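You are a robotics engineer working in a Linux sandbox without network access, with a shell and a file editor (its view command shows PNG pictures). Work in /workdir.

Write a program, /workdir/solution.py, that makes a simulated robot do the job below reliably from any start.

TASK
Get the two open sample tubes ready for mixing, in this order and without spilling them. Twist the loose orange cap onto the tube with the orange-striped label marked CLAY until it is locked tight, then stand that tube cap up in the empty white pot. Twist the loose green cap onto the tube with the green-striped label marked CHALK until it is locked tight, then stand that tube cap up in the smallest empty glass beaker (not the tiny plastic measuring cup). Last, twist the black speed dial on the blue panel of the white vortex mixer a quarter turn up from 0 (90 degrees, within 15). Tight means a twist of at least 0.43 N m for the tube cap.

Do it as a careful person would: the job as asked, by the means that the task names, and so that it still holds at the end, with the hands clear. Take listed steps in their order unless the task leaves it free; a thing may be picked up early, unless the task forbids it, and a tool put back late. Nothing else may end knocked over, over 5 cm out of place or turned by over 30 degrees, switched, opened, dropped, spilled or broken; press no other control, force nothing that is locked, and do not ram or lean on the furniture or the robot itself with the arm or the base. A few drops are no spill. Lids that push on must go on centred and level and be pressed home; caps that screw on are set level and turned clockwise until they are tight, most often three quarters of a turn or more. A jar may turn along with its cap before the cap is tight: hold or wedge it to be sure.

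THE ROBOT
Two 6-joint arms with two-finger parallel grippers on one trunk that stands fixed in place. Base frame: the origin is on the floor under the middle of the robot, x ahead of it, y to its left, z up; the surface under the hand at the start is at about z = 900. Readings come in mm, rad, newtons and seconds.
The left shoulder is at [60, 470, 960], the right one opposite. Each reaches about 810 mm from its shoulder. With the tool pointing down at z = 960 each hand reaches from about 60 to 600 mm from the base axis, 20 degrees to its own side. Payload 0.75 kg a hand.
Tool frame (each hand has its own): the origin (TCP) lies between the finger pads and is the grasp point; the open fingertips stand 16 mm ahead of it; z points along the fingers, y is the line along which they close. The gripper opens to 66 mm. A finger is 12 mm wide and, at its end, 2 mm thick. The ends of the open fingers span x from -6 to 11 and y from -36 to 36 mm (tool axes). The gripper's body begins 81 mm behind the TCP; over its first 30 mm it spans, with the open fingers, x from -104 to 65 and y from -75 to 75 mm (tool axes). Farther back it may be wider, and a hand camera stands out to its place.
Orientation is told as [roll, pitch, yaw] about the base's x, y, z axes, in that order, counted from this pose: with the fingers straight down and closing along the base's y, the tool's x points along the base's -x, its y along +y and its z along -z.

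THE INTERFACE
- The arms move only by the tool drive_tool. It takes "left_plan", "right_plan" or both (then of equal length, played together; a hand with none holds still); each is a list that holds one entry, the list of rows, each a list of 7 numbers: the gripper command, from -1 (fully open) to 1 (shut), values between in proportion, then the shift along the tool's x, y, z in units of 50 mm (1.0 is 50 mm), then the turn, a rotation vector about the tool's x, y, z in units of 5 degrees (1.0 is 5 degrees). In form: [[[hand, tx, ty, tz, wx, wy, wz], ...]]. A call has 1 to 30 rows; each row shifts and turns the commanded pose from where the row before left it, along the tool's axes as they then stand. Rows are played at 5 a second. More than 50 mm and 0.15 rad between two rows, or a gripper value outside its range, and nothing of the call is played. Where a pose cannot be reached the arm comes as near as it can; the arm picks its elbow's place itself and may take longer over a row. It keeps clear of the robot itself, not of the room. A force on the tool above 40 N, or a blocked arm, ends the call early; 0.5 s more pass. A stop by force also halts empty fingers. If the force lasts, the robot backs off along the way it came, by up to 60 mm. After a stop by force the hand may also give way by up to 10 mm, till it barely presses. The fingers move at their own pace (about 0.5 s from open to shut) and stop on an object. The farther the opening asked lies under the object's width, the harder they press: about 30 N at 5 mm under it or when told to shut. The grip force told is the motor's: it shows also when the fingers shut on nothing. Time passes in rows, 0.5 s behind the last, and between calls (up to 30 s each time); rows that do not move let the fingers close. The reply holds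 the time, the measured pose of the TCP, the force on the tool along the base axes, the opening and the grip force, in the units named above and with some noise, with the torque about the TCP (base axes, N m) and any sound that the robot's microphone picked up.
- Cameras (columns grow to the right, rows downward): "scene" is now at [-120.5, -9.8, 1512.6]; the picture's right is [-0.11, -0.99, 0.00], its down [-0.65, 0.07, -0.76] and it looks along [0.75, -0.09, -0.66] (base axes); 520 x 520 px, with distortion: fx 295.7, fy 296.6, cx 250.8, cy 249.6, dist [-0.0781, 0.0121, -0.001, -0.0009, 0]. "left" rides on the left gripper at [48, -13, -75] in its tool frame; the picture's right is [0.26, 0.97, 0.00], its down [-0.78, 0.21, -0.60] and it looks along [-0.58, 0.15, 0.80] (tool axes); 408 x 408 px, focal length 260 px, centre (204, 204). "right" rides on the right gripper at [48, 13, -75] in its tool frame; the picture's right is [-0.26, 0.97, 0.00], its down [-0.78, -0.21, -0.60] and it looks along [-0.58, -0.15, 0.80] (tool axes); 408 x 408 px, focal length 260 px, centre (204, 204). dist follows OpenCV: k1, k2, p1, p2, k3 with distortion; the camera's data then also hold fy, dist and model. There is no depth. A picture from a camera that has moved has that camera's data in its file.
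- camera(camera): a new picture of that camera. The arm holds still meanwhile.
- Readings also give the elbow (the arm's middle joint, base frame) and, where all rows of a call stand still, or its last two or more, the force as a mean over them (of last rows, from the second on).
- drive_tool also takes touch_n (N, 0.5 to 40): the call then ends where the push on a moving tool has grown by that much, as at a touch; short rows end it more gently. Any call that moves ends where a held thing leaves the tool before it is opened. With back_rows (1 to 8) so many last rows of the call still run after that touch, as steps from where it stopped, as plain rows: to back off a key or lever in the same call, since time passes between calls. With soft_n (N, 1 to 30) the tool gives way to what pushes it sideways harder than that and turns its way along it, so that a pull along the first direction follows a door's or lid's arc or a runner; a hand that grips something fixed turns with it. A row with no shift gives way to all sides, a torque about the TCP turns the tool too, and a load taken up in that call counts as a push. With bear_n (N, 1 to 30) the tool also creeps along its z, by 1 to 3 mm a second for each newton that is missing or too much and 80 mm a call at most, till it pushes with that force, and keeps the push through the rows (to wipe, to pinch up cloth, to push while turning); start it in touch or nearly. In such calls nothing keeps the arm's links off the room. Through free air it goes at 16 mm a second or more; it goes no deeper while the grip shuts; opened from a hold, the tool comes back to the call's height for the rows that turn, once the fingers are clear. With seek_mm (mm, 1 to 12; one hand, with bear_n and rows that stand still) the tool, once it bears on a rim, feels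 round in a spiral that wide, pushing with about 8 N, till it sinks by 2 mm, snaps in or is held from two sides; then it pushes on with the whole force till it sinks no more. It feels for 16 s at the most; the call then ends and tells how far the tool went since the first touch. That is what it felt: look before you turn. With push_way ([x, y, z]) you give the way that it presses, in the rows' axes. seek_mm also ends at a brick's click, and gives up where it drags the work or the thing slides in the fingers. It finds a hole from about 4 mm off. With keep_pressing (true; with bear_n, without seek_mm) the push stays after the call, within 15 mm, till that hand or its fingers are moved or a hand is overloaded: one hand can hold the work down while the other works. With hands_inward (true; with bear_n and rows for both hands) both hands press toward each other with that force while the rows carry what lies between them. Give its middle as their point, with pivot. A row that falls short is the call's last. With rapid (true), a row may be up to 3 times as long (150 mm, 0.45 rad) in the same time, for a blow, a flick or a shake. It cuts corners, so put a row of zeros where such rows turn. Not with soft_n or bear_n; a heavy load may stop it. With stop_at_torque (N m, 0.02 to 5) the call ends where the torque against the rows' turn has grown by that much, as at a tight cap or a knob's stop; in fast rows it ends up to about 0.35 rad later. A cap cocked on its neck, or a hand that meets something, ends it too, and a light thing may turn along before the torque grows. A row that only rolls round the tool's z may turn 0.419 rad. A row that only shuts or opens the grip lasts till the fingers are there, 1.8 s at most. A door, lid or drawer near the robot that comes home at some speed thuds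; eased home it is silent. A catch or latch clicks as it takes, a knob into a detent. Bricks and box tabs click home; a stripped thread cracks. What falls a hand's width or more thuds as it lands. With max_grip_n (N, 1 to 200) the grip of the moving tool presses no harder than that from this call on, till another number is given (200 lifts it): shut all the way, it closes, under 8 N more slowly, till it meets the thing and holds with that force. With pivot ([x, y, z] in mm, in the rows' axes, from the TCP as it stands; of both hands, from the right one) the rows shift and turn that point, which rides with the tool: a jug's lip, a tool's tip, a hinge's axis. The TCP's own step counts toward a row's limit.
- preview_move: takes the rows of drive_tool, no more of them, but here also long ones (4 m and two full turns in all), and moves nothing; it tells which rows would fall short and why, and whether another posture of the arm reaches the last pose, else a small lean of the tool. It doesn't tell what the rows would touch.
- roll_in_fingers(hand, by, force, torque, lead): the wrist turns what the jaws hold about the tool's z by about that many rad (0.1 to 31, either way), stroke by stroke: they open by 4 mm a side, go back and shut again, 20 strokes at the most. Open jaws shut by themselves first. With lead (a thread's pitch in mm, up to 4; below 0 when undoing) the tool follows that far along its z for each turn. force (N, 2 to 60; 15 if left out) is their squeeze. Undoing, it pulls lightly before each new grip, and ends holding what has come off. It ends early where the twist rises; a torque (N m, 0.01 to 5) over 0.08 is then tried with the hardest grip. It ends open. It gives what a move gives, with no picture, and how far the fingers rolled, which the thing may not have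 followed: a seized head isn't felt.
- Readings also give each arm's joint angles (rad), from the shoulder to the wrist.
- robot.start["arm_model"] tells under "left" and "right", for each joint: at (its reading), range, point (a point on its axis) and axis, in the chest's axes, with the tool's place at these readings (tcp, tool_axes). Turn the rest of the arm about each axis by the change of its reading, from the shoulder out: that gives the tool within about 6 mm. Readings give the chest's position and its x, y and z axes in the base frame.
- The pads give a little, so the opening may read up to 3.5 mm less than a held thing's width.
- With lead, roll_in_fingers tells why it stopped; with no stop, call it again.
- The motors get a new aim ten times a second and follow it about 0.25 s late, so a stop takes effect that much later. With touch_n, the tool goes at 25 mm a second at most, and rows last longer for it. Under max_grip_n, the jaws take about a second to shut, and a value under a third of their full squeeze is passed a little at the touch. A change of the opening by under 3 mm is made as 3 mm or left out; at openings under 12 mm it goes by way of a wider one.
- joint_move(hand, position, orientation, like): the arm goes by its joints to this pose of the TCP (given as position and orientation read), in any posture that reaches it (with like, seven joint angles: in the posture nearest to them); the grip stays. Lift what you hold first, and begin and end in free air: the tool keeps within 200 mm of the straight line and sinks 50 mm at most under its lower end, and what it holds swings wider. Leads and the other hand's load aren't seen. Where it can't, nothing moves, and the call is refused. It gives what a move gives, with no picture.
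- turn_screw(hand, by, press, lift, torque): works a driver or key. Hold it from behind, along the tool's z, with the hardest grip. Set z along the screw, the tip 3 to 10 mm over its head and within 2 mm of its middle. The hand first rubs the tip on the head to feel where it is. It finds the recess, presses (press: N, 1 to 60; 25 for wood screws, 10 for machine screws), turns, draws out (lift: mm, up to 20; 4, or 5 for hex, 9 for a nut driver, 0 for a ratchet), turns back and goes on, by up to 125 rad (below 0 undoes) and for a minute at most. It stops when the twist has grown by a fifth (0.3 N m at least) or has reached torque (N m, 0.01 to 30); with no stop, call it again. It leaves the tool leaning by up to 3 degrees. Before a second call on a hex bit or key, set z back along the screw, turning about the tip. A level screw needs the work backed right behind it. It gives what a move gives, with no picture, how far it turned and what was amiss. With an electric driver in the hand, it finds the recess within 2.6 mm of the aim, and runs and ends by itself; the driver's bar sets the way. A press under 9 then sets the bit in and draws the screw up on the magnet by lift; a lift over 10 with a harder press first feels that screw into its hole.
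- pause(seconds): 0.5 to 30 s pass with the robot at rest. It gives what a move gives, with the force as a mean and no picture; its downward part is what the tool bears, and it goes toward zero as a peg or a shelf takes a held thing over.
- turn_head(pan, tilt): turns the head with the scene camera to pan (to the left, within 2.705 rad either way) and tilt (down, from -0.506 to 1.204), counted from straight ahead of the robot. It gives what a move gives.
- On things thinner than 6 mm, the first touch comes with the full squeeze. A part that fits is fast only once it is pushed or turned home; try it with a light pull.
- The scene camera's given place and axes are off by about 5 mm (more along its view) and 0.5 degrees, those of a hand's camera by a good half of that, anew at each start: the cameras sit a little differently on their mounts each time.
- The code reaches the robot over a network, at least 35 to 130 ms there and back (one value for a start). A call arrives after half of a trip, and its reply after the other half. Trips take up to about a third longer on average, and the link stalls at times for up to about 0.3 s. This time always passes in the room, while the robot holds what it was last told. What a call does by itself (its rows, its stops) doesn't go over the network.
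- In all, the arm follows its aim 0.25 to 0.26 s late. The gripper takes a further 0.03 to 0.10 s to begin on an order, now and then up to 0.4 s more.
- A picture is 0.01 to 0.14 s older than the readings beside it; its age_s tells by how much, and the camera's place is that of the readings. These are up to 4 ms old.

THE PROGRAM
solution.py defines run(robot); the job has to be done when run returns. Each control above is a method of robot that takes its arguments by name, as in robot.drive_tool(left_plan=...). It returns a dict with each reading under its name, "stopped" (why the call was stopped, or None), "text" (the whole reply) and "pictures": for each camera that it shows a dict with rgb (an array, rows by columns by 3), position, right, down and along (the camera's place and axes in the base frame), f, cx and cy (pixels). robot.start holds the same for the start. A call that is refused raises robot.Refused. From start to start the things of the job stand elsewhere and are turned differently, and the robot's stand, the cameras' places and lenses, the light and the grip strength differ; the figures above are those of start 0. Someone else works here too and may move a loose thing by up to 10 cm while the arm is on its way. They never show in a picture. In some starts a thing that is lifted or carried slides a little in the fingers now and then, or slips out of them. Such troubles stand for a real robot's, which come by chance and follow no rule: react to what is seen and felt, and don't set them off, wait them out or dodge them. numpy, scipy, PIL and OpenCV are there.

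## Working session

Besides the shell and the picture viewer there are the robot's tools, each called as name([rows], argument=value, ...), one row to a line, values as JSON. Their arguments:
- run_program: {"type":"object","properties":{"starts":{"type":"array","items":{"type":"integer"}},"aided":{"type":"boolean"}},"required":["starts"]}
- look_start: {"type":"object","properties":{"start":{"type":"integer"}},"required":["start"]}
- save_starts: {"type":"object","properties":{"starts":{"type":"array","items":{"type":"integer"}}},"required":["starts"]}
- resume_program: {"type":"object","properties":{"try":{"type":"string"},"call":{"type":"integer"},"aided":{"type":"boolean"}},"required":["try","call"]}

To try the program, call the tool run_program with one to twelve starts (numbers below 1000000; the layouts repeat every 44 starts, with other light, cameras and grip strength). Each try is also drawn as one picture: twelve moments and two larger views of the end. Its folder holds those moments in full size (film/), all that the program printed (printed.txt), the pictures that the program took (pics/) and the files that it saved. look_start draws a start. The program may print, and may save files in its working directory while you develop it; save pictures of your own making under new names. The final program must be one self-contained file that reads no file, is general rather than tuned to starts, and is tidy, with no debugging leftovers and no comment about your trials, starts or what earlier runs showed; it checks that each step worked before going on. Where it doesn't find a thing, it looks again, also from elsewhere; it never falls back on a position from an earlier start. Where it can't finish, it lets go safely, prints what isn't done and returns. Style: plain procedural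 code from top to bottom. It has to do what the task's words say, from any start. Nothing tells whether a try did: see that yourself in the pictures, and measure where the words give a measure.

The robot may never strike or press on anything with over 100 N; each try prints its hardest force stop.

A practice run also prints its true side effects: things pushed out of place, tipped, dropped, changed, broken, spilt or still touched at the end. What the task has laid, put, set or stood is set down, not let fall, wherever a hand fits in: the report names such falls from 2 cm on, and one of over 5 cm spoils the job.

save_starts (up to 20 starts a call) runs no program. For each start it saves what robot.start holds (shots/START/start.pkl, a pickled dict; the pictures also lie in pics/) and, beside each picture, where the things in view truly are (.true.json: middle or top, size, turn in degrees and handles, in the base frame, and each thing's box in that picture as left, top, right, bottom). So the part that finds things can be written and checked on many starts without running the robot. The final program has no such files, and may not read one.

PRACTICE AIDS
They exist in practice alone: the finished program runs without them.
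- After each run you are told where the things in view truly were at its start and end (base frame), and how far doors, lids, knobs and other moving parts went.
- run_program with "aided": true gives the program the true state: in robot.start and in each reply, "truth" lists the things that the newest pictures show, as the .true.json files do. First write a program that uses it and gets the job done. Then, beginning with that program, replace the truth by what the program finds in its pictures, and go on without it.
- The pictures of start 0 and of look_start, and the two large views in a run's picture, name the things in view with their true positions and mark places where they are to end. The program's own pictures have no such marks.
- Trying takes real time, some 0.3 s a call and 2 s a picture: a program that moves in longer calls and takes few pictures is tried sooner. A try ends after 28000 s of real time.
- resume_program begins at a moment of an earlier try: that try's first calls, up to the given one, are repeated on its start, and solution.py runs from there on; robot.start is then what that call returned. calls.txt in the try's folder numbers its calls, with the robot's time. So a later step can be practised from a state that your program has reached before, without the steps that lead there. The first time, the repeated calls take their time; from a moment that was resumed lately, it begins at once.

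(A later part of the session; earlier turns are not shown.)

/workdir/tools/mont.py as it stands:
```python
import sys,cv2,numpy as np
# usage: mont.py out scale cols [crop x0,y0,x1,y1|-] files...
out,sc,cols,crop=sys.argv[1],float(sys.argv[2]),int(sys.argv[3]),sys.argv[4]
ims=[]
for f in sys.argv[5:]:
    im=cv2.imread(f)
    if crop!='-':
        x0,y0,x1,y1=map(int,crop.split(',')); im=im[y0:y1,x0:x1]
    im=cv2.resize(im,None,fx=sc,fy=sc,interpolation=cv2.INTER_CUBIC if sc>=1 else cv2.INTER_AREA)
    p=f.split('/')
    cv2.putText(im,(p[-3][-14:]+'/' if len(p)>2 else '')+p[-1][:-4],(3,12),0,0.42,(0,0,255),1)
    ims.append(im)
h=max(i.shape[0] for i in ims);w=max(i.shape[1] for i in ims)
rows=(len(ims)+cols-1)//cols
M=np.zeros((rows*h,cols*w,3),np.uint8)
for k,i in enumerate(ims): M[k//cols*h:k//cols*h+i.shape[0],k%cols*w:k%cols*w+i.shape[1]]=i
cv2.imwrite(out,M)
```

run_program(starts=[9021,9022,9023,9024,9025,9026,9027,9028,9029,9030,9031,9063])

```text
start 9021: the program ran to its end; ended at 518 s after 300 calls; force stops 0; side effects: none; picture: runs/050_start9021/film.png
truly, at the start (base frame, mm): sample tube middle [402.0, -116.0, 955.0], turned -111.0 degrees; rod pot middle [569.0, -108.0, 945.0], turned 144.0 degrees; sample tube middle [430.0, 287.0, 955.0], turned 125.0 degrees; small beaker middle [622.0, 103.0, 936.0], turned -149.0 degrees; vortex speed dial middle [593.0, 208.0, 953.0], turned to 0.0 degrees (shut 0.0, open 180.0); tube cap middle [341.0, -440.0, 993.0], turned -110.0 degrees; sample tube middle [341.0, -440.0, 948.0], turned -110.0 degrees; glass beaker middle [408.0, -387.0, 945.0], turned -115.0 degrees; rubber stopper middle [403.0, -403.0, 922.0], turned -90.0 degrees; steel nut middle [369.0, -540.0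, 902.0], turned -75.0 degrees; tube cap middle [350.0, 120.0, 906.0], turned -90.0 degrees; volume key middle [514.0, -481.0, 945.0], slid to -0.0 (shut 0.0, open 2.0); rate key middle [514.0, -457.0, 945.0], slid to -0.0 (shut 0.0, open 2.0); stop key middle [514.0, -505.0, 945.0], slid to -0.0 (shut 0.0, open 2.0); syringe tip cap middle [390.0, -622.0, 908.0], turned -90.0 degrees; run key middle [514.0, -529.0, 945.0], slid to -0.0 (shut 0.0, open 2.0)
truly, at the end (base frame, mm): sample tube middle [567.0, -109.0, 959.0], turned -170.0 degrees; rod pot middle [569.0, -108.0, 945.0], turned 144.0 degrees; sample tube middle [625.0, 102.0, 959.0], turned 89.0 degrees; small beaker middle [622.0, 103.0, 936.0], turned -149.0 degrees; vortex speed dial middle [593.0, 208.0, 953.0], turned to 87.3 degrees (shut 0.0, open 180.0); tube cap middle [341.0, -440.0, 993.0], turned -110.0 degrees; sample tube middle [341.0, -440.0, 948.0], turned -110.0 degrees; glass beaker middle [408.0, -387.0, 945.0], turned -115.0 degrees; rubber stopper middle [403.0, -403.0, 922.0], turned -90.0 degrees; steel nut middle [369.0, -540.0, 902.0], turned -75.0 degrees; rate key middle [514.0, -457.0, 945.0], slid to -0.0 (shut 0.0, open 2.0); volume key middle [514.0, -481.0, 945.0], slid to -0.0 (shut 0.0, open 2.0); stop key middle [514.0, -505.0, 945.0], slid to -0.0 (shut 0.0, open 2.0); run key middle [514.0, -529.0, 945.0], slid to -0.0 (shut 0.0, open 2.0); stir dial middle [559.0, 420.0, 951.0], turned to 0.0 degrees (shut 0.0, open 180.0); syringe tip cap middle [390.0, -622.0, 908.0], turned -90.0 degrees
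truly, parts that move: vortex speed dial turns from 0 (shut) to 180 (open) degrees: 0 at the start, 0 to 87.3 on the way, 87.3 at the end; volume key slides from 0 (shut) to 2 (open) mm: -0 at the start, -0 to -0 on the way, -0 at the end; rate key slides from 0 (shut) to 2 (open) mm: -0 at the start, -0 to -0 on the way, -0 at the end; stop key slides from 0 (shut) to 2 (open) mm: -0 at the start, -0 to -0 on the way, -0 at the end; run key slides from 0 (shut) to 2 (open) mm: -0 at the start, -0 to -0 on the way, -0 at the end; stir dial turns from 0 (shut) to 180 (open) degrees: 0 at the start, 0 to 0 on the way, 0 at the end; vortex cup slides from 0 (shut) to 4 (open) mm: -0 at the start, -0 to -0 on the way, -0 at the end; heat dial turns from 0 (shut) to 180 (open) degrees: 0 at the start, 0 to 0 on the way, 0 at the end
Done.

start 9022: the program ran to its end; ended at 519 s after 299 calls; force stops 0; side effects: none; picture: runs/050_start9022/film.png
truly, at the start (base frame, mm): sample tube middle [454.0, -370.0, 955.0], turned 76.0 degrees; rod pot middle [676.0, -140.0, 945.0], turned -173.0 degrees; sample tube middle [413.0, 16.0, 955.0], turned 56.0 degrees; small beaker middle [518.0, -136.0, 936.0], turned -108.0 degrees; vortex speed dial middle [593.0, 58.0, 953.0], turned to 0.0 degrees (shut 0.0, open 180.0); tube cap middle [350.0, -190.0, 906.0], turned -90.0 degrees; tube cap middle [350.0, -30.0, 906.0], turned -90.0 degrees; heat dial middle [559.0, 370.0, 951.0], turned to 0.0 degrees (shut 0.0, open 180.0); beaker with blue crystals middle [580.0, 485.0, 947.0], turned -90.0 degrees; large beaker middle [595.0, 590.0, 956.0], turned -90.0 degrees; stir dial middle [559.0, 270.0, 951.0], turned to 0.0 degrees (shut 0.0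, open 180.0); measuring cup middle [542.0, -395.0, 919.0], turned -90.0 degrees; glass beaker middle [408.0, -537.0, 945.0], turned -115.0 degrees
truly, at the end (base frame, mm): sample tube middle [676.0, -137.0, 959.0], turned 73.0 degrees; rod pot middle [676.0, -140.0, 945.0], turned -173.0 degrees; sample tube middle [517.0, -135.0, 959.0], turned 17.0 degrees; small beaker middle [518.0, -136.0, 936.0], turned -108.0 degrees; vortex speed dial middle [593.0, 57.0, 953.0], turned to 88.8 degrees (shut 0.0, open 180.0); tube cap middle [341.0, -590.0, 993.0], turned -110.0 degrees; sample tube middle [341.0, -590.0, 948.0], turned -110.0 degrees; glass beaker middle [408.0, -537.0, 945.0], turned -115.0 degrees; rubber stopper middle [403.0, -553.0, 922.0], turned -90.0 degrees; heat dial middle [559.0, 370.0, 951.0], turned to 0.0 degrees (shut 0.0, open 180.0); measuring cup middle [542.0, -395.0, 919.0], turned -90.0 degrees; stir dial middle [559.0, 270.0, 951.0], turned to 0.0 degrees (shut 0.0, open 180.0); tube cap middle [517.0, -135.0, 1011.0], turned 116.0 degrees; rate key middle [514.0, -607.0, 945.0], slid to -0.0 (shut 0.0, open 2.0); beaker with blue crystals middle [580.0, 485.0, 947.0], turned -90.0 degrees; volume key middle [514.0, -631.0, 945.0], slid to -0.0 (shut 0.0, open 2.0)
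truly, parts that move: vortex speed dial turns from 0 (shut) to 180 (open) degrees: 0 at the start, 0 to 88.8 on the way, 88.8 at the end; heat dial turns from 0 (shut) to 180 (open) degrees: 0 at the start, 0 to 0 on the way, 0 at the end; stir dial turns from 0 (shut) to 180 (open) degrees: 0 at the start, 0 to 0 on the way, 0 at the end; rate key slides from 0 (shut) to 2 (open) mm: -0 at the start, -0 to -0 on the way, -0 at the end; volume key slides from 0 (shut) to 2 (open) mm: -0 at the start, -0 to -0 on the way, -0 at the end; vortex cup slides from 0 (shut) to 4 (open) mm: -0 at the start, -0 to -0 on the way, -0 at the end; run key slides from 0 (shut) to 2 (open) mm: -0 at the start, -0 to -0 on the way, -0 at the end; dial turns from 0 (shut) to 355 (open) degrees: 0 at the start, 0 to 0 on the way, 0 at the end
Done.

start 9023: the program ran to its end; ended at 526 s after 307 calls; force stops 0; side effects: none; picture: runs/050_start9023/film.png
truly, at the start (base frame, mm): sample tube middle [373.0, -249.0, 955.0], turned 103.0 degrees; rod pot middle [550.0, -182.0, 945.0], turned 157.0 degrees; sample tube middle [491.0, 26.0, 955.0], turned -132.0 degrees; small beaker middle [655.0, -79.0, 936.0], turned 162.0 degrees; vortex speed dial middle [593.0, 158.0, 953.0], turned to 0.0 degrees (shut 0.0, open 180.0); tube cap middle [350.0, -90.0, 906.0], turned -90.0 degrees; heat dial middle [559.0, 470.0, 951.0], turned to 0.0 degrees (shut 0.0, open 180.0); tube cap middle [350.0, 70.0, 906.0], turned -90.0 degrees; stir dial middle [559.0, 370.0, 951.0], turned to 0.0 degrees (shut 0.0, open 180.0); beaker with blue crystals middle [580.0, 585.0, 947.0], turned -90.0 degrees; tube cap middle [341.0, -490.0, 993.0], turned -110.0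 degrees; glass beaker middle [408.0, -437.0, 945.0], turned -115.0 degrees; measuring cup middle [542.0, -295.0, 919.0], turned -90.0 degrees; sample tube middle [341.0, -490.0, 948.0], turned -110.0 degrees; large beaker middle [595.0, 690.0, 956.0], turned -90.0 degrees; hotplate stirrer middle [653.0, 420.0, 945.0], turned -90.0 degrees
truly, at the end (base frame, mm): sample tube middle [551.0, -182.0, 959.0], turned 98.0 degrees; rod pot middle [550.0, -182.0, 945.0], turned 157.0 degrees; sample tube middle [657.0, -77.0, 959.0], turned -165.0 degrees; small beaker middle [655.0, -79.0, 936.0], turned 162.0 degrees; vortex speed dial middle [593.0, 158.0, 953.0], turned to 88.7 degrees (shut 0.0, open 180.0); tube cap middle [341.0, -490.0, 993.0], turned -110.0 degrees; sample tube middle [341.0, -490.0, 948.0], turned -110.0 degrees; glass beaker middle [408.0, -437.0, 945.0], turned -115.0 degrees; rubber stopper middle [403.0, -454.0, 922.0], turned -90.0 degrees; steel nut middle [369.0, -590.0, 902.0], turned -75.0 degrees; stir dial middle [559.0, 370.0, 951.0], turned to 0.0 degrees (shut 0.0, open 180.0); stop key middle [514.0, -555.0, 945.0], slid to -0.0 (shut 0.0, open 2.0); heat dial middle [559.0, 470.0, 951.0], turned to 0.0 degrees (shut 0.0, open 180.0); run key middle [514.0, -579.0, 945.0], slid to -0.0 (shut 0.0, open 2.0); tube cap middle [551.0, -182.0, 1011.0], turned 135.0 degrees; measuring cup middle [542.0, -295.0, 919.0], turned -90.0 degrees
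truly, parts that move: vortex speed dial turns from 0 (shut) to 180 (open) degrees: 0 at the start, 0 to 88.7 on the way, 88.7 at the end; heat dial turns from 0 (shut) to 180 (open) degrees: 0 at the start, 0 to 0 on the way, 0 at the end; stir dial turns from 0 (shut) to 180 (open) degrees: 0 at the start, 0 to 0 on the way, 0 at the end; rate key slides from 0 (shut) to 2 (open) mm: -0 at the start, -0 to -0 on the way, -0 at the end; volume key slides from 0 (shut) to 2 (open) mm: -0 at the start, -0 to -0 on the way, -0 at the end; vortex cup slides from 0 (shut) to 4 (open) mm: -0 at the start, -0 to -0 on the way, -0 at the end; stop key slides from 0 (shut) to 2 (open) mm: -0 at the start, -0 to -0 on the way, -0 at the end; run key slides from 0 (shut) to 2 (open) mm: -0 at the start, -0 to -0 on the way, -0 at the end
Done.

start 9024: the program ran to its end; ended at 476 s after 255 calls; force stops 0; side effects: none; picture: runs/050_start9024/film.png
truly, at the start (base frame, mm): sample tube middle [453.0, -184.0, 955.0], turned 152.0 degrees; rod pot middle [652.0, -65.0, 945.0], turned 144.0 degrees; sample tube middle [453.0, 151.0, 955.0], turned 121.0 degrees; small beaker middle [649.0, 59.0, 936.0], turned 10.0 degrees; vortex speed dial middle [643.0, 208.0, 953.0], turned to 0.0 degrees (shut 0.0, open 180.0); tube cap middle [391.0, -440.0, 993.0], turned -110.0 degrees; sample tube middle [391.0, -440.0, 948.0], turned -110.0 degrees; glass beaker middle [458.0, -387.0, 945.0], turned -115.0 degrees; steel nut middle [419.0, -540.0, 902.0], turned -75.0 degrees; tube cap middle [400.0, 120.0, 906.0], turned -90.0 degrees; syringe tip cap middle [440.0, -622.0, 908.0], turned -90.0 degrees; volume key middle [564.0, -481.0, 945.0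], slid to -0.0 (shut 0.0, open 2.0); rate key middle [564.0, -457.0, 945.0], slid to -0.0 (shut 0.0, open 2.0); stop key middle [564.0, -505.0, 945.0], slid to -0.0 (shut 0.0, open 2.0); tube cap middle [400.0, -40.0, 906.0], turned -90.0 degrees; run key middle [564.0, -529.0, 945.0], slid to -0.0 (shut 0.0, open 2.0)
truly, at the end (base frame, mm): sample tube middle [651.0, -65.0, 959.0], turned 138.0 degrees; rod pot middle [652.0, -65.0, 945.0], turned 144.0 degrees; sample tube middle [650.0, 59.0, 959.0], turned 109.0 degrees; small beaker middle [649.0, 59.0, 936.0], turned 10.0 degrees; vortex speed dial middle [643.0, 207.0, 953.0], turned to 90.7 degrees (shut 0.0, open 180.0); tube cap middle [391.0, -440.0, 993.0], turned -110.0 degrees; sample tube middle [391.0, -440.0, 948.0], turned -110.0 degrees; glass beaker middle [458.0, -387.0, 945.0], turned -115.0 degrees; steel nut middle [419.0, -540.0, 902.0], turned -75.0 degrees; rate key middle [564.0, -457.0, 945.0], slid to -0.0 (shut 0.0, open 2.0); volume key middle [564.0, -481.0, 945.0], slid to -0.0 (shut 0.0, open 2.0); stop key middle [564.0, -505.0, 945.0], slid to -0.0 (shut 0.0, open 2.0); syringe tip cap middle [440.0, -622.0, 908.0], turned -90.0 degrees; run key middle [564.0, -529.0, 945.0], slid to -0.0 (shut 0.0, open 2.0); stir dial middle [609.0, 420.0, 951.0], turned to 0.0 degrees (shut 0.0, open 180.0); heat dial middle [609.0, 520.0, 951.0], turned to 0.0 degrees (shut 0.0, open 180.0)
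truly, parts that move: vortex speed dial turns from 0 (shut) to 180 (open) degrees: 0 at the start, 0 to 90.7 on the way, 90.7 at the end; volume key slides from 0 (shut) to 2 (open) mm: -0 at the start, -0 to -0 on the way, -0 at the end; rate key slides from 0 (shut) to 2 (open) mm: -0 at the start, -0 to -0 on the way, -0 at the end; stop key slides from 0 (shut) to 2 (open) mm: -0 at the start, -0 to -0 on the way, -0 at the end; run key slides from 0 (shut) to 2 (open) mm: -0 at the start, -0 to -0 on the way, -0 at the end; stir dial turns from 0 (shut) to 180 (open) degrees: 0 at the start, 0 to 0 on the way, 0 at the end; vortex cup slides from 0 (shut) to 4 (open) mm: -0 at the start, -0 to -0 on the way, -0 at the end; heat dial turns from 0 (shut) to 180 (open) degrees: 0 at the start, 0 to 0 on the way, 0 at the end
Done.

start 9025: the program ran to its end; ended at 533 s after 294 calls; force stops 0; side effects: none; picture: runs/050_start9025/film.png
truly, at the start (base frame, mm): sample tube middle [423.0, -36.0, 955.0], turned 33.0 degrees; rod pot middle [606.0, -153.0, 945.0], turned -174.0 degrees; sample tube middle [434.0, 65.0, 955.0], turned 123.0 degrees; small beaker middle [599.0, 59.0, 936.0], turned 135.0 degrees; vortex speed dial middle [593.0, 158.0, 953.0], turned to 0.0 degrees (shut 0.0, open 180.0); tube cap middle [350.0, -90.0, 906.0], turned -90.0 degrees; tube cap middle [350.0, 70.0, 906.0], turned -90.0 degrees; measuring cup middle [542.0, -295.0, 919.0], turned -90.0 degrees; tube cap middle [341.0, -490.0, 993.0], turned -110.0 degrees; glass beaker middle [408.0, -437.0, 945.0], turned -115.0 degrees; stir dial middle [559.0, 370.0, 951.0], turned to 0.0 degrees (shut 0.0, open 180.0)
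truly, at the end (base frame, mm): sample tube middle [604.0, -151.0, 959.0], turned 12.0 degrees; rod pot middle [606.0, -153.0, 945.0], turned -174.0 degrees; sample tube middle [601.0, 58.0, 959.0], turned 107.0 degrees; small beaker middle [599.0, 59.0, 936.0], turned 135.0 degrees; vortex speed dial middle [593.0, 157.0, 953.0], turned to 89.3 degrees (shut 0.0, open 180.0); tube cap middle [341.0, -490.0, 993.0], turned -110.0 degrees; sample tube middle [341.0, -490.0, 948.0], turned -110.0 degrees; glass beaker middle [408.0, -437.0, 945.0], turned -115.0 degrees; rubber stopper middle [403.0, -454.0, 922.0], turned -90.0 degrees; steel nut middle [369.0, -590.0, 902.0], turned -75.0 degrees; stir dial middle [559.0, 370.0, 951.0], turned to 0.0 degrees (shut 0.0, open 180.0); heat dial middle [559.0, 470.0, 951.0], turned to 0.0 degrees (shut 0.0, open 180.0); stop key middle [514.0, -555.0, 945.0], slid to -0.0 (shut 0.0, open 2.0); run key middle [514.0, -579.0, 945.0], slid to -0.0 (shut 0.0, open 2.0); measuring cup middle [542.0, -295.0, 919.0], turned -90.0 degrees; beaker with blue crystals middle [580.0, 585.0, 947.0], turned -90.0 degrees
truly, parts that move: vortex speed dial turns from 0 (shut) to 180 (open) degrees: 0 at the start, 0 to 89.3 on the way, 89.3 at the end; stir dial turns from 0 (shut) to 180 (open) degrees: 0 at the start, 0 to 0 on the way, 0 at the end; heat dial turns from 0 (shut) to 180 (open) degrees: 0 at the start, 0 to 0 on the way, 0 at the end; vortex cup slides from 0 (shut) to 4 (open) mm: -0 at the start, -0 to -0 on the way, -0 at the end; rate key slides from 0 (shut) to 2 (open) mm: -0 at the start, -0 to -0 on the way, -0 at the end; volume key slides from 0 (shut) to 2 (open) mm: -0 at the start, -0 to -0 on the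 way, -0 at the end; stop key slides from 0 (shut) to 2 (open) mm: -0 at the start, -0 to -0 on the way, -0 at the end; run key slides from 0 (shut) to 2 (open) mm: -0 at the start, -0 to -0 on the way, -0 at the end
Done.

start 9026: the program ran to its end; ended at 530 s after 298 calls; force stops 0; side effects: none; picture: runs/050_start9026/film.png
truly, at the start (base frame, mm): sample tube middle [379.0, -247.0, 955.0], turned 92.0 degrees; rod pot middle [525.0, -118.0, 945.0], turned -127.0 degrees; sample tube middle [458.0, 222.0, 955.0], turned -10.0 degrees; small beaker middle [587.0, 33.0, 936.0], turned 169.0 degrees; vortex speed dial middle [593.0, 158.0, 953.0], turned to 0.0 degrees (shut 0.0, open 180.0); tube cap middle [350.0, -90.0, 906.0], turned -90.0 degrees; tube cap middle [350.0, 70.0, 906.0], turned -90.0 degrees; measuring cup middle [542.0, -295.0, 919.0], turned -90.0 degrees; glass beaker middle [408.0, -437.0, 945.0], turned -115.0 degrees; stir dial middle [559.0, 370.0, 951.0], turned to 0.0 degrees (shut 0.0, open 180.0)
truly, at the end (base frame, mm): sample tube middle [525.0, -118.0, 959.0], turned 100.0 degrees; rod pot middle [525.0, -118.0, 945.0], turned -127.0 degrees; sample tube middle [590.0, 30.0, 959.0], turned -42.0 degrees; small beaker middle [587.0, 33.0, 936.0], turned 169.0 degrees; vortex speed dial middle [593.0, 158.0, 953.0], turned to 87.1 degrees (shut 0.0, open 180.0); tube cap middle [341.0, -490.0, 993.0], turned -110.0 degrees; sample tube middle [341.0, -490.0, 948.0], turned -110.0 degrees; glass beaker middle [408.0, -437.0, 945.0], turned -115.0 degrees; rubber stopper middle [403.0, -453.0, 922.0], turned -90.0 degrees; rate key middle [514.0, -507.0, 945.0], slid to -0.0 (shut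 0.0, open 2.0); steel nut middle [369.0, -590.0, 902.0], turned -75.0 degrees; volume key middle [514.0, -531.0, 945.0], slid to -0.0 (shut 0.0, open 2.0); stir dial middle [559.0, 370.0, 951.0], turned to 0.0 degrees (shut 0.0, open 180.0); heat dial middle [559.0, 470.0, 951.0], turned to 0.0 degrees (shut 0.0, open 180.0); stop key middle [514.0, -555.0, 945.0], slid to -0.0 (shut 0.0, open 2.0); run key middle [514.0, -579.0, 945.0], slid to -0.0 (shut 0.0, open 2.0)
truly, parts that move: vortex speed dial turns from 0 (shut) to 180 (open) degrees: 0 at the start, 0 to 87.1 on the way, 87.1 at the end; stir dial turns from 0 (shut) to 180 (open) degrees: 0 at the start, 0 to 0 on the way, 0 at the end; heat dial turns from 0 (shut) to 180 (open) degrees: 0 at the start, 0 to 0 on the way, 0 at the end; rate key slides from 0 (shut) to 2 (open) mm: -0 at the start, -0 to -0 on the way, -0 at the end; volume key slides from 0 (shut) to 2 (open) mm: -0 at the start, -0 to -0 on the way, -0 at the end; stop key slides from 0 (shut) to 2 (open) mm: -0 at the start, -0 to -0 on the way, -0 at the end; run key slides from 0 (shut) to 2 (open) mm: -0 at the start, -0 to -0 on the way, -0 at the end; vortex cup slides from 0 (shut) to 4 (open) mm: -0 at the start, -0 to -0 on the way, -0 at the end
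Done.

start 9027: the program ran to its end; ended at 477 s after 286 calls; force stops 0; side effects: none; picture: runs/050_start9027/film.png
truly, at the start (base frame, mm): sample tube middle [453.0, -147.0, 955.0], turned 44.0 degrees; rod pot middle [560.0, 2.0, 945.0], turned 19.0 degrees; sample tube middle [454.0, 275.0, 955.0], turned -149.0 degrees; small beaker middle [650.0, 48.0, 936.0], turned -137.0 degrees; vortex speed dial middle [593.0, 258.0, 953.0], turned to 0.0 degrees (shut 0.0, open 180.0); tube cap middle [341.0, -390.0, 993.0], turned -110.0 degrees; sample tube middle [341.0, -390.0, 948.0], turned -110.0 degrees; steel nut middle [369.0, -490.0, 902.0], turned -75.0 degrees; glass beaker middle [408.0, -337.0, 945.0], turned -115.0 degrees; tube cap middle [350.0, 170.0, 906.0], turned -90.0 degrees; syringe tip cap middle [390.0, -572.0, 908.0], turned -90.0 degrees; run key middle [514.0, -479.0, 945.0], slid to -0.0 (shut 0.0, open 2.0); stop key middle [514.0, -455.0, 945.0], slid to -0.0 (shut 0.0, open 2.0); volume key middle [514.0, -431.0, 945.0], slid to -0.0 (shut 0.0, open 2.0); rate key middle [514.0, -407.0, 945.0], slid to -0.0 (shut 0.0, open 2.0); tube cap middle [350.0, 10.0, 906.0], turned -90.0 degrees
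truly, at the end (base frame, mm): sample tube middle [559.0, 2.0, 959.0], turned 32.0 degrees; rod pot middle [560.0, 2.0, 945.0], turned 19.0 degrees; sample tube middle [653.0, 49.0, 959.0], turned -168.0 degrees; small beaker middle [650.0, 48.0, 936.0], turned -137.0 degrees; vortex speed dial middle [594.0, 257.0, 953.0], turned to 91.0 degrees (shut 0.0, open 180.0); tube cap middle [341.0, -390.0, 993.0], turned -110.0 degrees; sample tube middle [341.0, -390.0, 948.0], turned -110.0 degrees; glass beaker middle [408.0, -337.0, 945.0], turned -115.0 degrees; rubber stopper middle [403.0, -353.0, 922.0], turned -90.0 degrees; steel nut middle [369.0, -490.0, 902.0], turned -75.0 degrees; rate key middle [514.0, -407.0, 945.0], slid to -0.0 (shut 0.0, open 2.0); volume key middle [514.0, -431.0, 945.0], slid to -0.0 (shut 0.0, open 2.0); stop key middle [514.0, -455.0, 945.0], slid to -0.0 (shut 0.0, open 2.0); run key middle [514.0, -479.0, 945.0], slid to -0.0 (shut 0.0, open 2.0); syringe tip cap middle [390.0, -572.0, 908.0], turned -90.0 degrees; stir dial middle [559.0, 470.0, 951.0], turned to 0.0 degrees (shut 0.0, open 180.0)
truly, parts that move: vortex speed dial turns from 0 (shut) to 180 (open) degrees: 0 at the start, 0 to 91 on the way, 91 at the end; run key slides from 0 (shut) to 2 (open) mm: -0 at the start, -0 to -0 on the way, -0 at the end; stop key slides from 0 (shut) to 2 (open) mm: -0 at the start, -0 to -0 on the way, -0 at the end; volume key slides from 0 (shut) to 2 (open) mm: -0 at the start, -0 to -0 on the way, -0 at the end; rate key slides from 0 (shut) to 2 (open) mm: -0 at the start, -0 to -0 on the way, -0 at the end; stir dial turns from 0 (shut) to 180 (open) degrees: 0 at the start, 0 to 0 on the way, 0 at the end; vortex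 cup slides from 0 (shut) to 4 (open) mm: -0 at the start, -0 to -0 on the way, -0 at the end; dial turns from 0 (shut) to 355 (open) degrees: 0 at the start, 0 to 0 on the way, 0 at the end
Done.

start 9028: the program ran to its end; ended at 509 s after 306 calls; force stops 0; side effects: none; picture: runs/050_start9028/film.png
truly, at the start (base frame, mm): sample tube middle [476.0, -193.0, 955.0], turned -100.0 degrees; rod pot middle [592.0, -172.0, 945.0], turned -104.0 degrees; sample tube middle [509.0, 168.0, 955.0], turned 1.0 degrees; small beaker middle [539.0, 21.0, 936.0], turned -58.0 degrees; vortex speed dial middle [593.0, 158.0, 953.0], turned to 0.0 degrees (shut 0.0, open 180.0); tube cap middle [341.0, -490.0, 993.0], turned -110.0 degrees; sample tube middle [341.0, -490.0, 948.0], turned -110.0 degrees; tube cap middle [350.0, 70.0, 906.0], turned -90.0 degrees; syringe tip cap middle [390.0, -672.0, 908.0], turned -90.0 degrees; steel nut middle [369.0, -590.0, 902.0], turned -75.0 degrees; run key middle [514.0, -579.0, 945.0], slid to -0.0 (shut 0.0, open 2.0); glass beaker middle [408.0, -437.0, 945.0], turned -115.0 degrees; stop key middle [514.0, -555.0, 945.0], slid to -0.0 (shut 0.0, open 2.0); volume key middle [514.0, -531.0, 945.0], slid to -0.0 (shut 0.0, open 2.0); tube cap middle [350.0, -90.0, 906.0], turned -90.0 degrees; rate key middle [514.0, -507.0, 945.0], slid to -0.0 (shut 0.0, open 2.0)
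truly, at the end (base frame, mm): sample tube middle [592.0, -173.0, 959.0], turned -126.0 degrees; rod pot middle [592.0, -172.0, 945.0], turned -104.0 degrees; sample tube middle [539.0, 19.0, 959.0], turned -38.0 degrees; small beaker middle [539.0, 21.0, 936.0], turned -58.0 degrees; vortex speed dial middle [593.0, 158.0, 953.0], turned to 89.4 degrees (shut 0.0, open 180.0); tube cap middle [341.0, -490.0, 993.0], turned -110.0 degrees; sample tube middle [341.0, -490.0, 948.0], turned -110.0 degrees; glass beaker middle [408.0, -437.0, 945.0], turned -115.0 degrees; rubber stopper middle [403.0, -453.0, 922.0], turned -90.0 degrees; steel nut middle [369.0, -590.0, 902.0], turned -75.0 degrees; rate key middle [514.0, -507.0, 945.0], slid to -0.0 (shut 0.0, open 2.0); stir dial middle [559.0, 370.0, 951.0], turned to 0.0 degrees (shut 0.0, open 180.0); volume key middle [514.0, -531.0, 945.0], slid to -0.0 (shut 0.0, open 2.0); heat dial middle [559.0, 470.0, 951.0], turned to 0.0 degrees (shut 0.0, open 180.0); run key middle [514.0, -579.0, 945.0], slid to -0.0 (shut 0.0, open 2.0); measuring cup middle [542.0, -295.0, 919.0], turned -90.0 degrees
truly, parts that move: vortex speed dial turns from 0 (shut) to 180 (open) degrees: 0 at the start, 0 to 89.4 on the way, 89.4 at the end; run key slides from 0 (shut) to 2 (open) mm: -0 at the start, -0 to -0 on the way, -0 at the end; stop key slides from 0 (shut) to 2 (open) mm: -0 at the start, -0 to -0 on the way, -0 at the end; volume key slides from 0 (shut) to 2 (open) mm: -0 at the start, -0 to -0 on the way, -0 at the end; rate key slides from 0 (shut) to 2 (open) mm: -0 at the start, -0 to -0 on the way, -0 at the end; stir dial turns from 0 (shut) to 180 (open) degrees: 0 at the start, 0 to 0 on the way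, 0 at the end; heat dial turns from 0 (shut) to 180 (open) degrees: 0 at the start, 0 to 0 on the way, 0 at the end; vortex cup slides from 0 (shut) to 4 (open) mm: -0 at the start, -0 to -0 on the way, -0 at the end
Done.

start 9029: the program ran to its end; ended at 559 s after 315 calls; force stops 0; side effects: none; picture: runs/050_start9029/film.png
truly, at the start (base frame, mm): sample tube middle [417.0, -249.0, 955.0], turned -158.0 degrees; rod pot middle [554.0, -111.0, 945.0], turned -83.0 degrees; sample tube middle [355.0, 197.0, 955.0], turned 175.0 degrees; small beaker middle [623.0, -10.0, 936.0], turned 118.0 degrees; vortex speed dial middle [593.0, 158.0, 953.0], turned to 0.0 degrees (shut 0.0, open 180.0); tube cap middle [350.0, -90.0, 906.0], turned -90.0 degrees; tube cap middle [350.0, 70.0, 906.0], turned -90.0 degrees; tube cap middle [341.0, -490.0, 993.0], turned -110.0 degrees; glass beaker middle [408.0, -437.0, 945.0], turned -115.0 degrees; measuring cup middle [542.0, -295.0, 919.0], turned -90.0 degrees; sample tube middle [341.0, -490.0, 948.0], turned -110.0 degrees; stir dial middle [559.0, 370.0, 951.0], turned to 0.0 degrees (shut 0.0, open 180.0)
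truly, at the end (base frame, mm): sample tube middle [552.0, -109.0, 959.0], turned 176.0 degrees; rod pot middle [554.0, -111.0, 945.0], turned -83.0 degrees; sample tube middle [624.0, -6.0, 959.0], turned 83.0 degrees; small beaker middle [623.0, -10.0, 936.0], turned 118.0 degrees; vortex speed dial middle [593.0, 158.0, 953.0], turned to 88.8 degrees (shut 0.0, open 180.0); tube cap middle [341.0, -490.0, 993.0], turned -110.0 degrees; sample tube middle [341.0, -490.0, 948.0], turned -110.0 degrees; glass beaker middle [408.0, -437.0, 945.0], turned -115.0 degrees; rubber stopper middle [403.0, -454.0, 922.0], turned -90.0 degrees; rate key middle [514.0, -507.0, 945.0], slid to -0.0 (shut 0.0, open 2.0); steel nut middle [369.0, -590.0, 902.0], turned -75.0 degrees; stir dial middle [559.0, 370.0, 951.0], turned to 0.0 degrees (shut 0.0, open 180.0); volume key middle [514.0, -531.0, 945.0], slid to -0.0 (shut 0.0, open 2.0); heat dial middle [559.0, 470.0, 951.0], turned to 0.0 degrees (shut 0.0, open 180.0); stop key middle [514.0, -555.0, 945.0], slid to -0.0 (shut 0.0, open 2.0); run key middle [514.0, -579.0, 945.0], slid to -0.0 (shut 0.0, open 2.0)
truly, parts that move: vortex speed dial turns from 0 (shut) to 180 (open) degrees: 0 at the start, 0 to 88.8 on the way, 88.8 at the end; stir dial turns from 0 (shut) to 180 (open) degrees: 0 at the start, 0 to 0 on the way, 0 at the end; heat dial turns from 0 (shut) to 180 (open) degrees: 0 at the start, 0 to 0 on the way, 0 at the end; rate key slides from 0 (shut) to 2 (open) mm: -0 at the start, -0 to -0 on the way, -0 at the end; volume key slides from 0 (shut) to 2 (open) mm: -0 at the start, -0 to -0 on the way, -0 at the end; stop key slides from 0 (shut) to 2 (open) mm: -0 at the start, -0 to -0 on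 the way, -0 at the end; run key slides from 0 (shut) to 2 (open) mm: -0 at the start, -0 to -0 on the way, -0 at the end; vortex cup slides from 0 (shut) to 4 (open) mm: -0 at the start, -0 to -0 on the way, -0 at the end
stand_in the CHALK tube isn't where it was
Done.

start 9030: the program ran to its end; ended at 575 s after 314 calls; force stops 0; side effects: none; picture: runs/050_start9030/film.png
truly, at the start (base frame, mm): sample tube middle [522.0, -289.0, 955.0], turned 66.0 degrees; rod pot middle [706.0, -129.0, 945.0], turned 14.0 degrees; sample tube middle [426.0, 75.0, 955.0], turned 180.0 degrees; small beaker middle [611.0, -28.0, 936.0], turned 18.0 degrees; vortex speed dial middle [643.0, 108.0, 953.0], turned to 0.0 degrees (shut 0.0, open 180.0); tube cap middle [391.0, -540.0, 993.0], turned -110.0 degrees; sample tube middle [391.0, -540.0, 948.0], turned -110.0 degrees; tube cap middle [400.0, 20.0, 906.0], turned -90.0 degrees; steel nut middle [419.0, -640.0, 902.0], turned -75.0 degrees; syringe tip cap middle [440.0, -722.0, 908.0], turned -90.0 degrees; glass beaker middle [458.0, -487.0, 945.0], turned -115.0 degrees; tube cap middle [400.0, -140.0, 906.0], turned -90.0 degrees; run key middle [564.0, -629.0, 945.0], slid to -0.0 (shut 0.0, open 2.0); stop key middle [564.0, -605.0, 945.0], slid to -0.0 (shut 0.0, open 2.0); volume key middle [564.0, -581.0, 945.0], slid to -0.0 (shut 0.0, open 2.0); rate key middle [564.0, -557.0, 945.0], slid to -0.0 (shut 0.0, open 2.0)
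truly, at the end (base frame, mm): sample tube middle [703.0, -131.0, 959.0], turned 94.0 degrees; rod pot middle [706.0, -129.0, 945.0], turned 14.0 degrees; sample tube middle [613.0, -30.0, 959.0], turned 138.0 degrees; small beaker middle [611.0, -28.0, 936.0], turned 18.0 degrees; vortex speed dial middle [644.0, 107.0, 953.0], turned to 89.6 degrees (shut 0.0, open 180.0); tube cap middle [391.0, -540.0, 993.0], turned -110.0 degrees; sample tube middle [391.0, -540.0, 948.0], turned -110.0 degrees; glass beaker middle [458.0, -487.0, 945.0], turned -115.0 degrees; steel nut middle [419.0, -640.0, 902.0], turned -75.0 degrees; rate key middle [564.0, -557.0, 945.0], slid to -0.0 (shut 0.0, open 2.0); heat dial middle [609.0, 420.0, 951.0], turned to 0.0 degrees (shut 0.0, open 180.0); stir dial middle [609.0, 320.0, 951.0], turned to 0.0 degrees (shut 0.0, open 180.0); volume key middle [564.0, -581.0, 945.0], slid to -0.0 (shut 0.0, open 2.0); measuring cup middle [592.0, -345.0, 919.0], turned -90.0 degrees; stop key middle [564.0, -605.0, 945.0], slid to -0.0 (shut 0.0, open 2.0); run key middle [564.0, -629.0, 945.0], slid to -0.0 (shut 0.0, open 2.0)
truly, parts that move: vortex speed dial turns from 0 (shut) to 180 (open) degrees: 0 at the start, 0 to 89.6 on the way, 89.6 at the end; run key slides from 0 (shut) to 2 (open) mm: -0 at the start, -0 to -0 on the way, -0 at the end; stop key slides from 0 (shut) to 2 (open) mm: -0 at the start, -0 to -0 on the way, -0 at the end; volume key slides from 0 (shut) to 2 (open) mm: -0 at the start, -0 to -0 on the way, -0 at the end; rate key slides from 0 (shut) to 2 (open) mm: -0 at the start, -0 to -0 on the way, -0 at the end; heat dial turns from 0 (shut) to 180 (open) degrees: 0 at the start, 0 to 0 on the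 way, 0 at the end; stir dial turns from 0 (shut) to 180 (open) degrees: 0 at the start, 0 to 0 on the way, 0 at the end; vortex cup slides from 0 (shut) to 4 (open) mm: -0 at the start, -0 to -0 on the way, -0 at the end
Done.

start 9031: the program ran to its end; ended at 547 s after 312 calls; force stops 0; side effects: none; picture: runs/050_start9031/film.png
truly, at the start (base frame, mm): sample tube middle [410.0, -19.0, 955.0], turned 1.0 degrees; rod pot middle [527.0, -189.0, 945.0], turned 126.0 degrees; sample tube middle [462.0, 118.0, 955.0], turned 15.0 degrees; small beaker middle [662.0, -92.0, 936.0], turned -43.0 degrees; vortex speed dial middle [593.0, 158.0, 953.0], turned to 0.0 degrees (shut 0.0, open 180.0); tube cap middle [350.0, -90.0, 906.0], turned -90.0 degrees; tube cap middle [350.0, 70.0, 906.0], turned -90.0 degrees; measuring cup middle [542.0, -295.0, 919.0], turned -90.0 degrees; tube cap middle [341.0, -490.0, 993.0], turned -110.0 degrees; glass beaker middle [408.0, -437.0, 945.0], turned -115.0 degrees; stir dial middle [559.0, 370.0, 951.0], turned to 0.0 degrees (shut 0.0, open 180.0); sample tube middle [341.0, -490.0, 948.0], turned -110.0 degrees
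truly, at the end (base frame, mm): sample tube middle [526.0, -187.0, 959.0], turned -42.0 degrees; rod pot middle [527.0, -189.0, 945.0], turned 126.0 degrees; sample tube middle [664.0, -90.0, 959.0], turned -40.0 degrees; small beaker middle [662.0, -92.0, 936.0], turned -43.0 degrees; vortex speed dial middle [593.0, 158.0, 953.0], turned to 86.8 degrees (shut 0.0, open 180.0); tube cap middle [341.0, -490.0, 993.0], turned -110.0 degrees; sample tube middle [341.0, -490.0, 948.0], turned -110.0 degrees; glass beaker middle [408.0, -437.0, 945.0], turned -115.0 degrees; rubber stopper middle [403.0, -454.0, 922.0], turned -90.0 degrees; steel nut middle [369.0, -590.0, 902.0], turned -75.0 degrees; rate key middle [514.0, -507.0, 945.0], slid to -0.0 (shut 0.0, open 2.0); stir dial middle [559.0, 370.0, 951.0], turned to 0.0 degrees (shut 0.0, open 180.0); volume key middle [514.0, -531.0, 945.0], slid to -0.0 (shut 0.0, open 2.0); heat dial middle [559.0, 470.0, 951.0], turned to 0.0 degrees (shut 0.0, open 180.0); stop key middle [514.0, -555.0, 945.0], slid to -0.0 (shut 0.0, open 2.0); tube cap middle [526.0, -187.0, 1011.0], turned 107.0 degrees
truly, parts that move: vortex speed dial turns from 0 (shut) to 180 (open) degrees: 0 at the start, 0 to 86.8 on the way, 86.8 at the end; stir dial turns from 0 (shut) to 180 (open) degrees: 0 at the start, 0 to 0 on the way, 0 at the end; heat dial turns from 0 (shut) to 180 (open) degrees: 0 at the start, 0 to 0 on the way, 0 at the end; rate key slides from 0 (shut) to 2 (open) mm: -0 at the start, -0 to -0 on the way, -0 at the end; volume key slides from 0 (shut) to 2 (open) mm: -0 at the start, -0 to -0 on the way, -0 at the end; stop key slides from 0 (shut) to 2 (open) mm: -0 at the start, -0 to -0 on the way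, -0 at the end; run key slides from 0 (shut) to 2 (open) mm: -0 at the start, -0 to -0 on the way, -0 at the end; vortex cup slides from 0 (shut) to 4 (open) mm: -0 at the start, -0 to -0 on the way, -0 at the end
Done.

start 9063: the program ran to its end; ended at 550 s after 334 calls; force stops 0; side effects: none; picture: runs/050_start9063/film.png
truly, at the start (base frame, mm): sample tube middle [456.0, -26.0, 955.0], turned -89.0 degrees; rod pot middle [668.0, 149.0, 945.0], turned 168.0 degrees; sample tube middle [420.0, 176.0, 955.0], turned 150.0 degrees; small beaker middle [536.0, 150.0, 936.0], turned 166.0 degrees; vortex speed dial middle [593.0, 358.0, 953.0], turned to 0.0 degrees (shut 0.0, open 180.0); tube cap middle [341.0, -290.0, 993.0], turned -110.0 degrees; syringe tip cap middle [390.0, -472.0, 908.0], turned -90.0 degrees; tube cap middle [350.0, 270.0, 906.0], turned -90.0 degrees; steel nut middle [369.0, -390.0, 902.0], turned -75.0 degrees; sample tube middle [341.0, -290.0, 948.0], turned -110.0 degrees; run key middle [514.0, -379.0, 945.0], slid to -0.0 (shut 0.0, open 2.0); stop key middle [514.0, -355.0, 945.0], slid to -0.0 (shut 0.0, open 2.0); tube cap middle [350.0, 110.0, 906.0], turned -90.0 degrees; volume key middle [514.0, -331.0, 945.0], slid to -0.0 (shut 0.0, open 2.0); glass beaker middle [408.0, -237.0, 945.0], turned -115.0 degrees; rate key middle [514.0, -307.0, 945.0], slid to -0.0 (shut 0.0, open 2.0)
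truly, at the end (base frame, mm): sample tube middle [668.0, 145.0, 959.0], turned -79.0 degrees; rod pot middle [668.0, 149.0, 945.0], turned 168.0 degrees; sample tube middle [535.0, 146.0, 959.0], turned 117.0 degrees; small beaker middle [536.0, 150.0, 936.0], turned 166.0 degrees; vortex speed dial middle [593.0, 357.0, 953.0], turned to 88.2 degrees (shut 0.0, open 180.0); tube cap middle [341.0, -290.0, 993.0], turned -110.0 degrees; sample tube middle [341.0, -290.0, 948.0], turned -110.0 degrees; steel nut middle [369.0, -390.0, 902.0], turned -75.0 degrees; syringe tip cap middle [390.0, -472.0, 908.0], turned -90.0 degrees; glass beaker middle [408.0, -237.0, 945.0], turned -115.0 degrees; run key middle [514.0, -379.0, 945.0], slid to -0.0 (shut 0.0, open 2.0); stop key middle [514.0, -355.0, 945.0], slid to -0.0 (shut 0.0, open 2.0); volume key middle [514.0, -331.0, 945.0], slid to -0.0 (shut 0.0, open 2.0); rate key middle [514.0, -307.0, 945.0], slid to -0.0 (shut 0.0, open 2.0); tube cap middle [535.0, 146.0, 1011.0], turned 122.0 degrees; stir dial middle [559.0, 570.0, 951.0], turned to 0.0 degrees (shut 0.0, open 180.0)
truly, parts that move: vortex speed dial turns from 0 (shut) to 180 (open) degrees: 0 at the start, 0 to 88.2 on the way, 88.2 at the end; run key slides from 0 (shut) to 2 (open) mm: -0 at the start, -0 to -0 on the way, -0 at the end; stop key slides from 0 (shut) to 2 (open) mm: -0 at the start, -0 to -0 on the way, -0 at the end; volume key slides from 0 (shut) to 2 (open) mm: -0 at the start, -0 to -0 on the way, -0 at the end; rate key slides from 0 (shut) to 2 (open) mm: -0 at the start, -0 to -0 on the way, -0 at the end; stir dial turns from 0 (shut) to 180 (open) degrees: 0 at the start, 0 to 0 on the way, 0 at the end; buffer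 syringe plunger slides from 60 (shut) to 0 (open) mm: 19 at the start, 19 to 19 on the way, 19 at the end; vortex cup slides from 0 (shut) to 4 (open) mm: -0 at the start, -0 to -0 on the way, -0 at the end
Done.
```

```bash
cd /workdir; n=$(grep -B3 TROUBLE runs/050_start9029/dbg.txt | grep -o 'measure#[0-9]*' | tail -1 | cut -d'#' -f2); grep -B4 -A12 TROUBLE runs/050_start9029/dbg.txt | grep -E "measure|TROUBLE|confirm|stances" | cut -c1-130; python3 tools/mont.py tmp/a.png 1 2 - runs/050_start9029/dbg/$((n-1)).png runs/050_start9029/dbg/$n.png; for d in runs/050_*; do echo -n "${d##*t} "; grep -E " (tight|nip) " $d/dbg.txt | sed -E 's/stopped in row ([0-9]+).*: the torque grew[^0-9-]*/T /; s/stopped in row[^:]*:[^0-9]*/T /' | awk '{ if ($2=="nip") printf "n%s | ", $4; else if ($3=="T") printf "T "; else printf "%s ", $4}'; echo; done
```

```text
253/444 measure#74 beaker  0.36 [619.9,-6.,898.8] [-0.004,0.005,1.] [619.5,-4.3,900.]
255/446 measure#75 beaker  0.42 [619.8,-6.7,899.8] [0.001,0.01,1.] [619.9,-6.,900.]
260/463 measure#76 capped tube  0.19 [359.7,213.7,900.] [-0.003,0.016,1.] [349.2,200.6,900.]
260/463 measure#77 capped tube  0.19 [360.3,213.7,899.9] [-0.005,0.016,1.] [349.2,200.6,900.]
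260/463 TROUBLE stand_in the CHALK tube isn't where it was
270/479 confirm CHALK tube 0.76 [359.,190.,900.] -0.11 True
271/480 stances None ((left 0.80 0.22 3.14) 87 (left 0.20 0.22 3.14))
274/489 measure#79 beaker  0.35 [619.5,-6.9,899.] [-0.001,0.006,1.] [619.8,-6.7,900.]
276/491 measure#80 beaker  0.39 [621.6,-6.7,899.6] [-0.014,0.002,1.] [619.5,-6.9,900.]
280/500 measure#81 capped tube  0.39 [366.2,192.8,900.5] [-0.025,-0.027,0.999] [359.,190.,900.]
282/502 measure#82 capped tube  0.51 [365.2,187.1,898.5] [-0.01,0.02,1.] [366.2,192.8,900.]
9021 0.54 T n0.42 | T n0.52 | 
9022 T n0.57 | T n0.49 | 
9023 T n0.58 | T n0.60 | 
9024 T n0.57 | T n0.35 | 
9025 T n0.66 | T n0.31 | 
9026 T n0.48 | T n0.40 | 
9027 T n0.50 | T n0.39 | 
9028 T n0.54 | T n0.43 | 
9029 T n0.75 | 0.35 T n0.48 | 
9030 T n0.65 | T n0.58 | 
9031 T n0.70 | T n0.42 | 
9063 T n0.49 | 0.61 n0.50 | 
```

View /workdir/tmp/a.png

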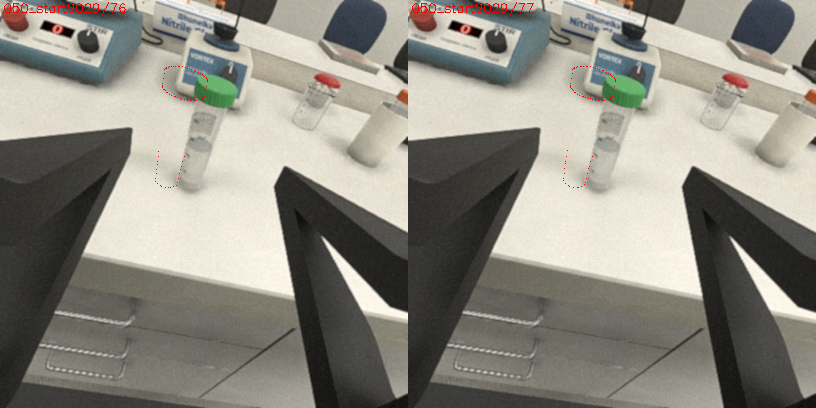

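```bash
cd /workdir; cat > tmp/t3.py <<'E'
import re,glob,numpy as np
vec=lambda s:np.array([float(x) for x in s.split(',')])
R=[]
for f in sorted(glob.glob('runs/04[4-9]_*/dbg.txt')+glob.glob('runs/05*/dbg.txt')):
    tcp=None;ms=[]
    for l in open(f):
        if ' tight ' in l: tcp=vec(re.findall(r'\[([^\]]*)\]',l)[-2]); ms=[]
        if tcp is not None and 'capped tube' in l and 'measure#' in l:
            v=re.findall(r'\[([^\]]*)\]',l); ms.append((vec(v[0]),vec(v[2])))
        if tcp is not None and ' grip C' in l and ms:
            R.append([np.linalg.norm((ms[-1][0]-tcp)[:2]),np.linalg.norm((ms[-1][0]-ms[0][1])[:2])]); tcp=None
R=np.array(R); print(len(R)); print(np.percentile(R,[50,90,99,100],axis=0).round(1))
E
python3 tmp/t3.py
```

```text
105
[[ 4.6  5.8]
 [ 6.7  9.4]
 [ 8.  14.5]
 [ 8.2 20.9]]
```

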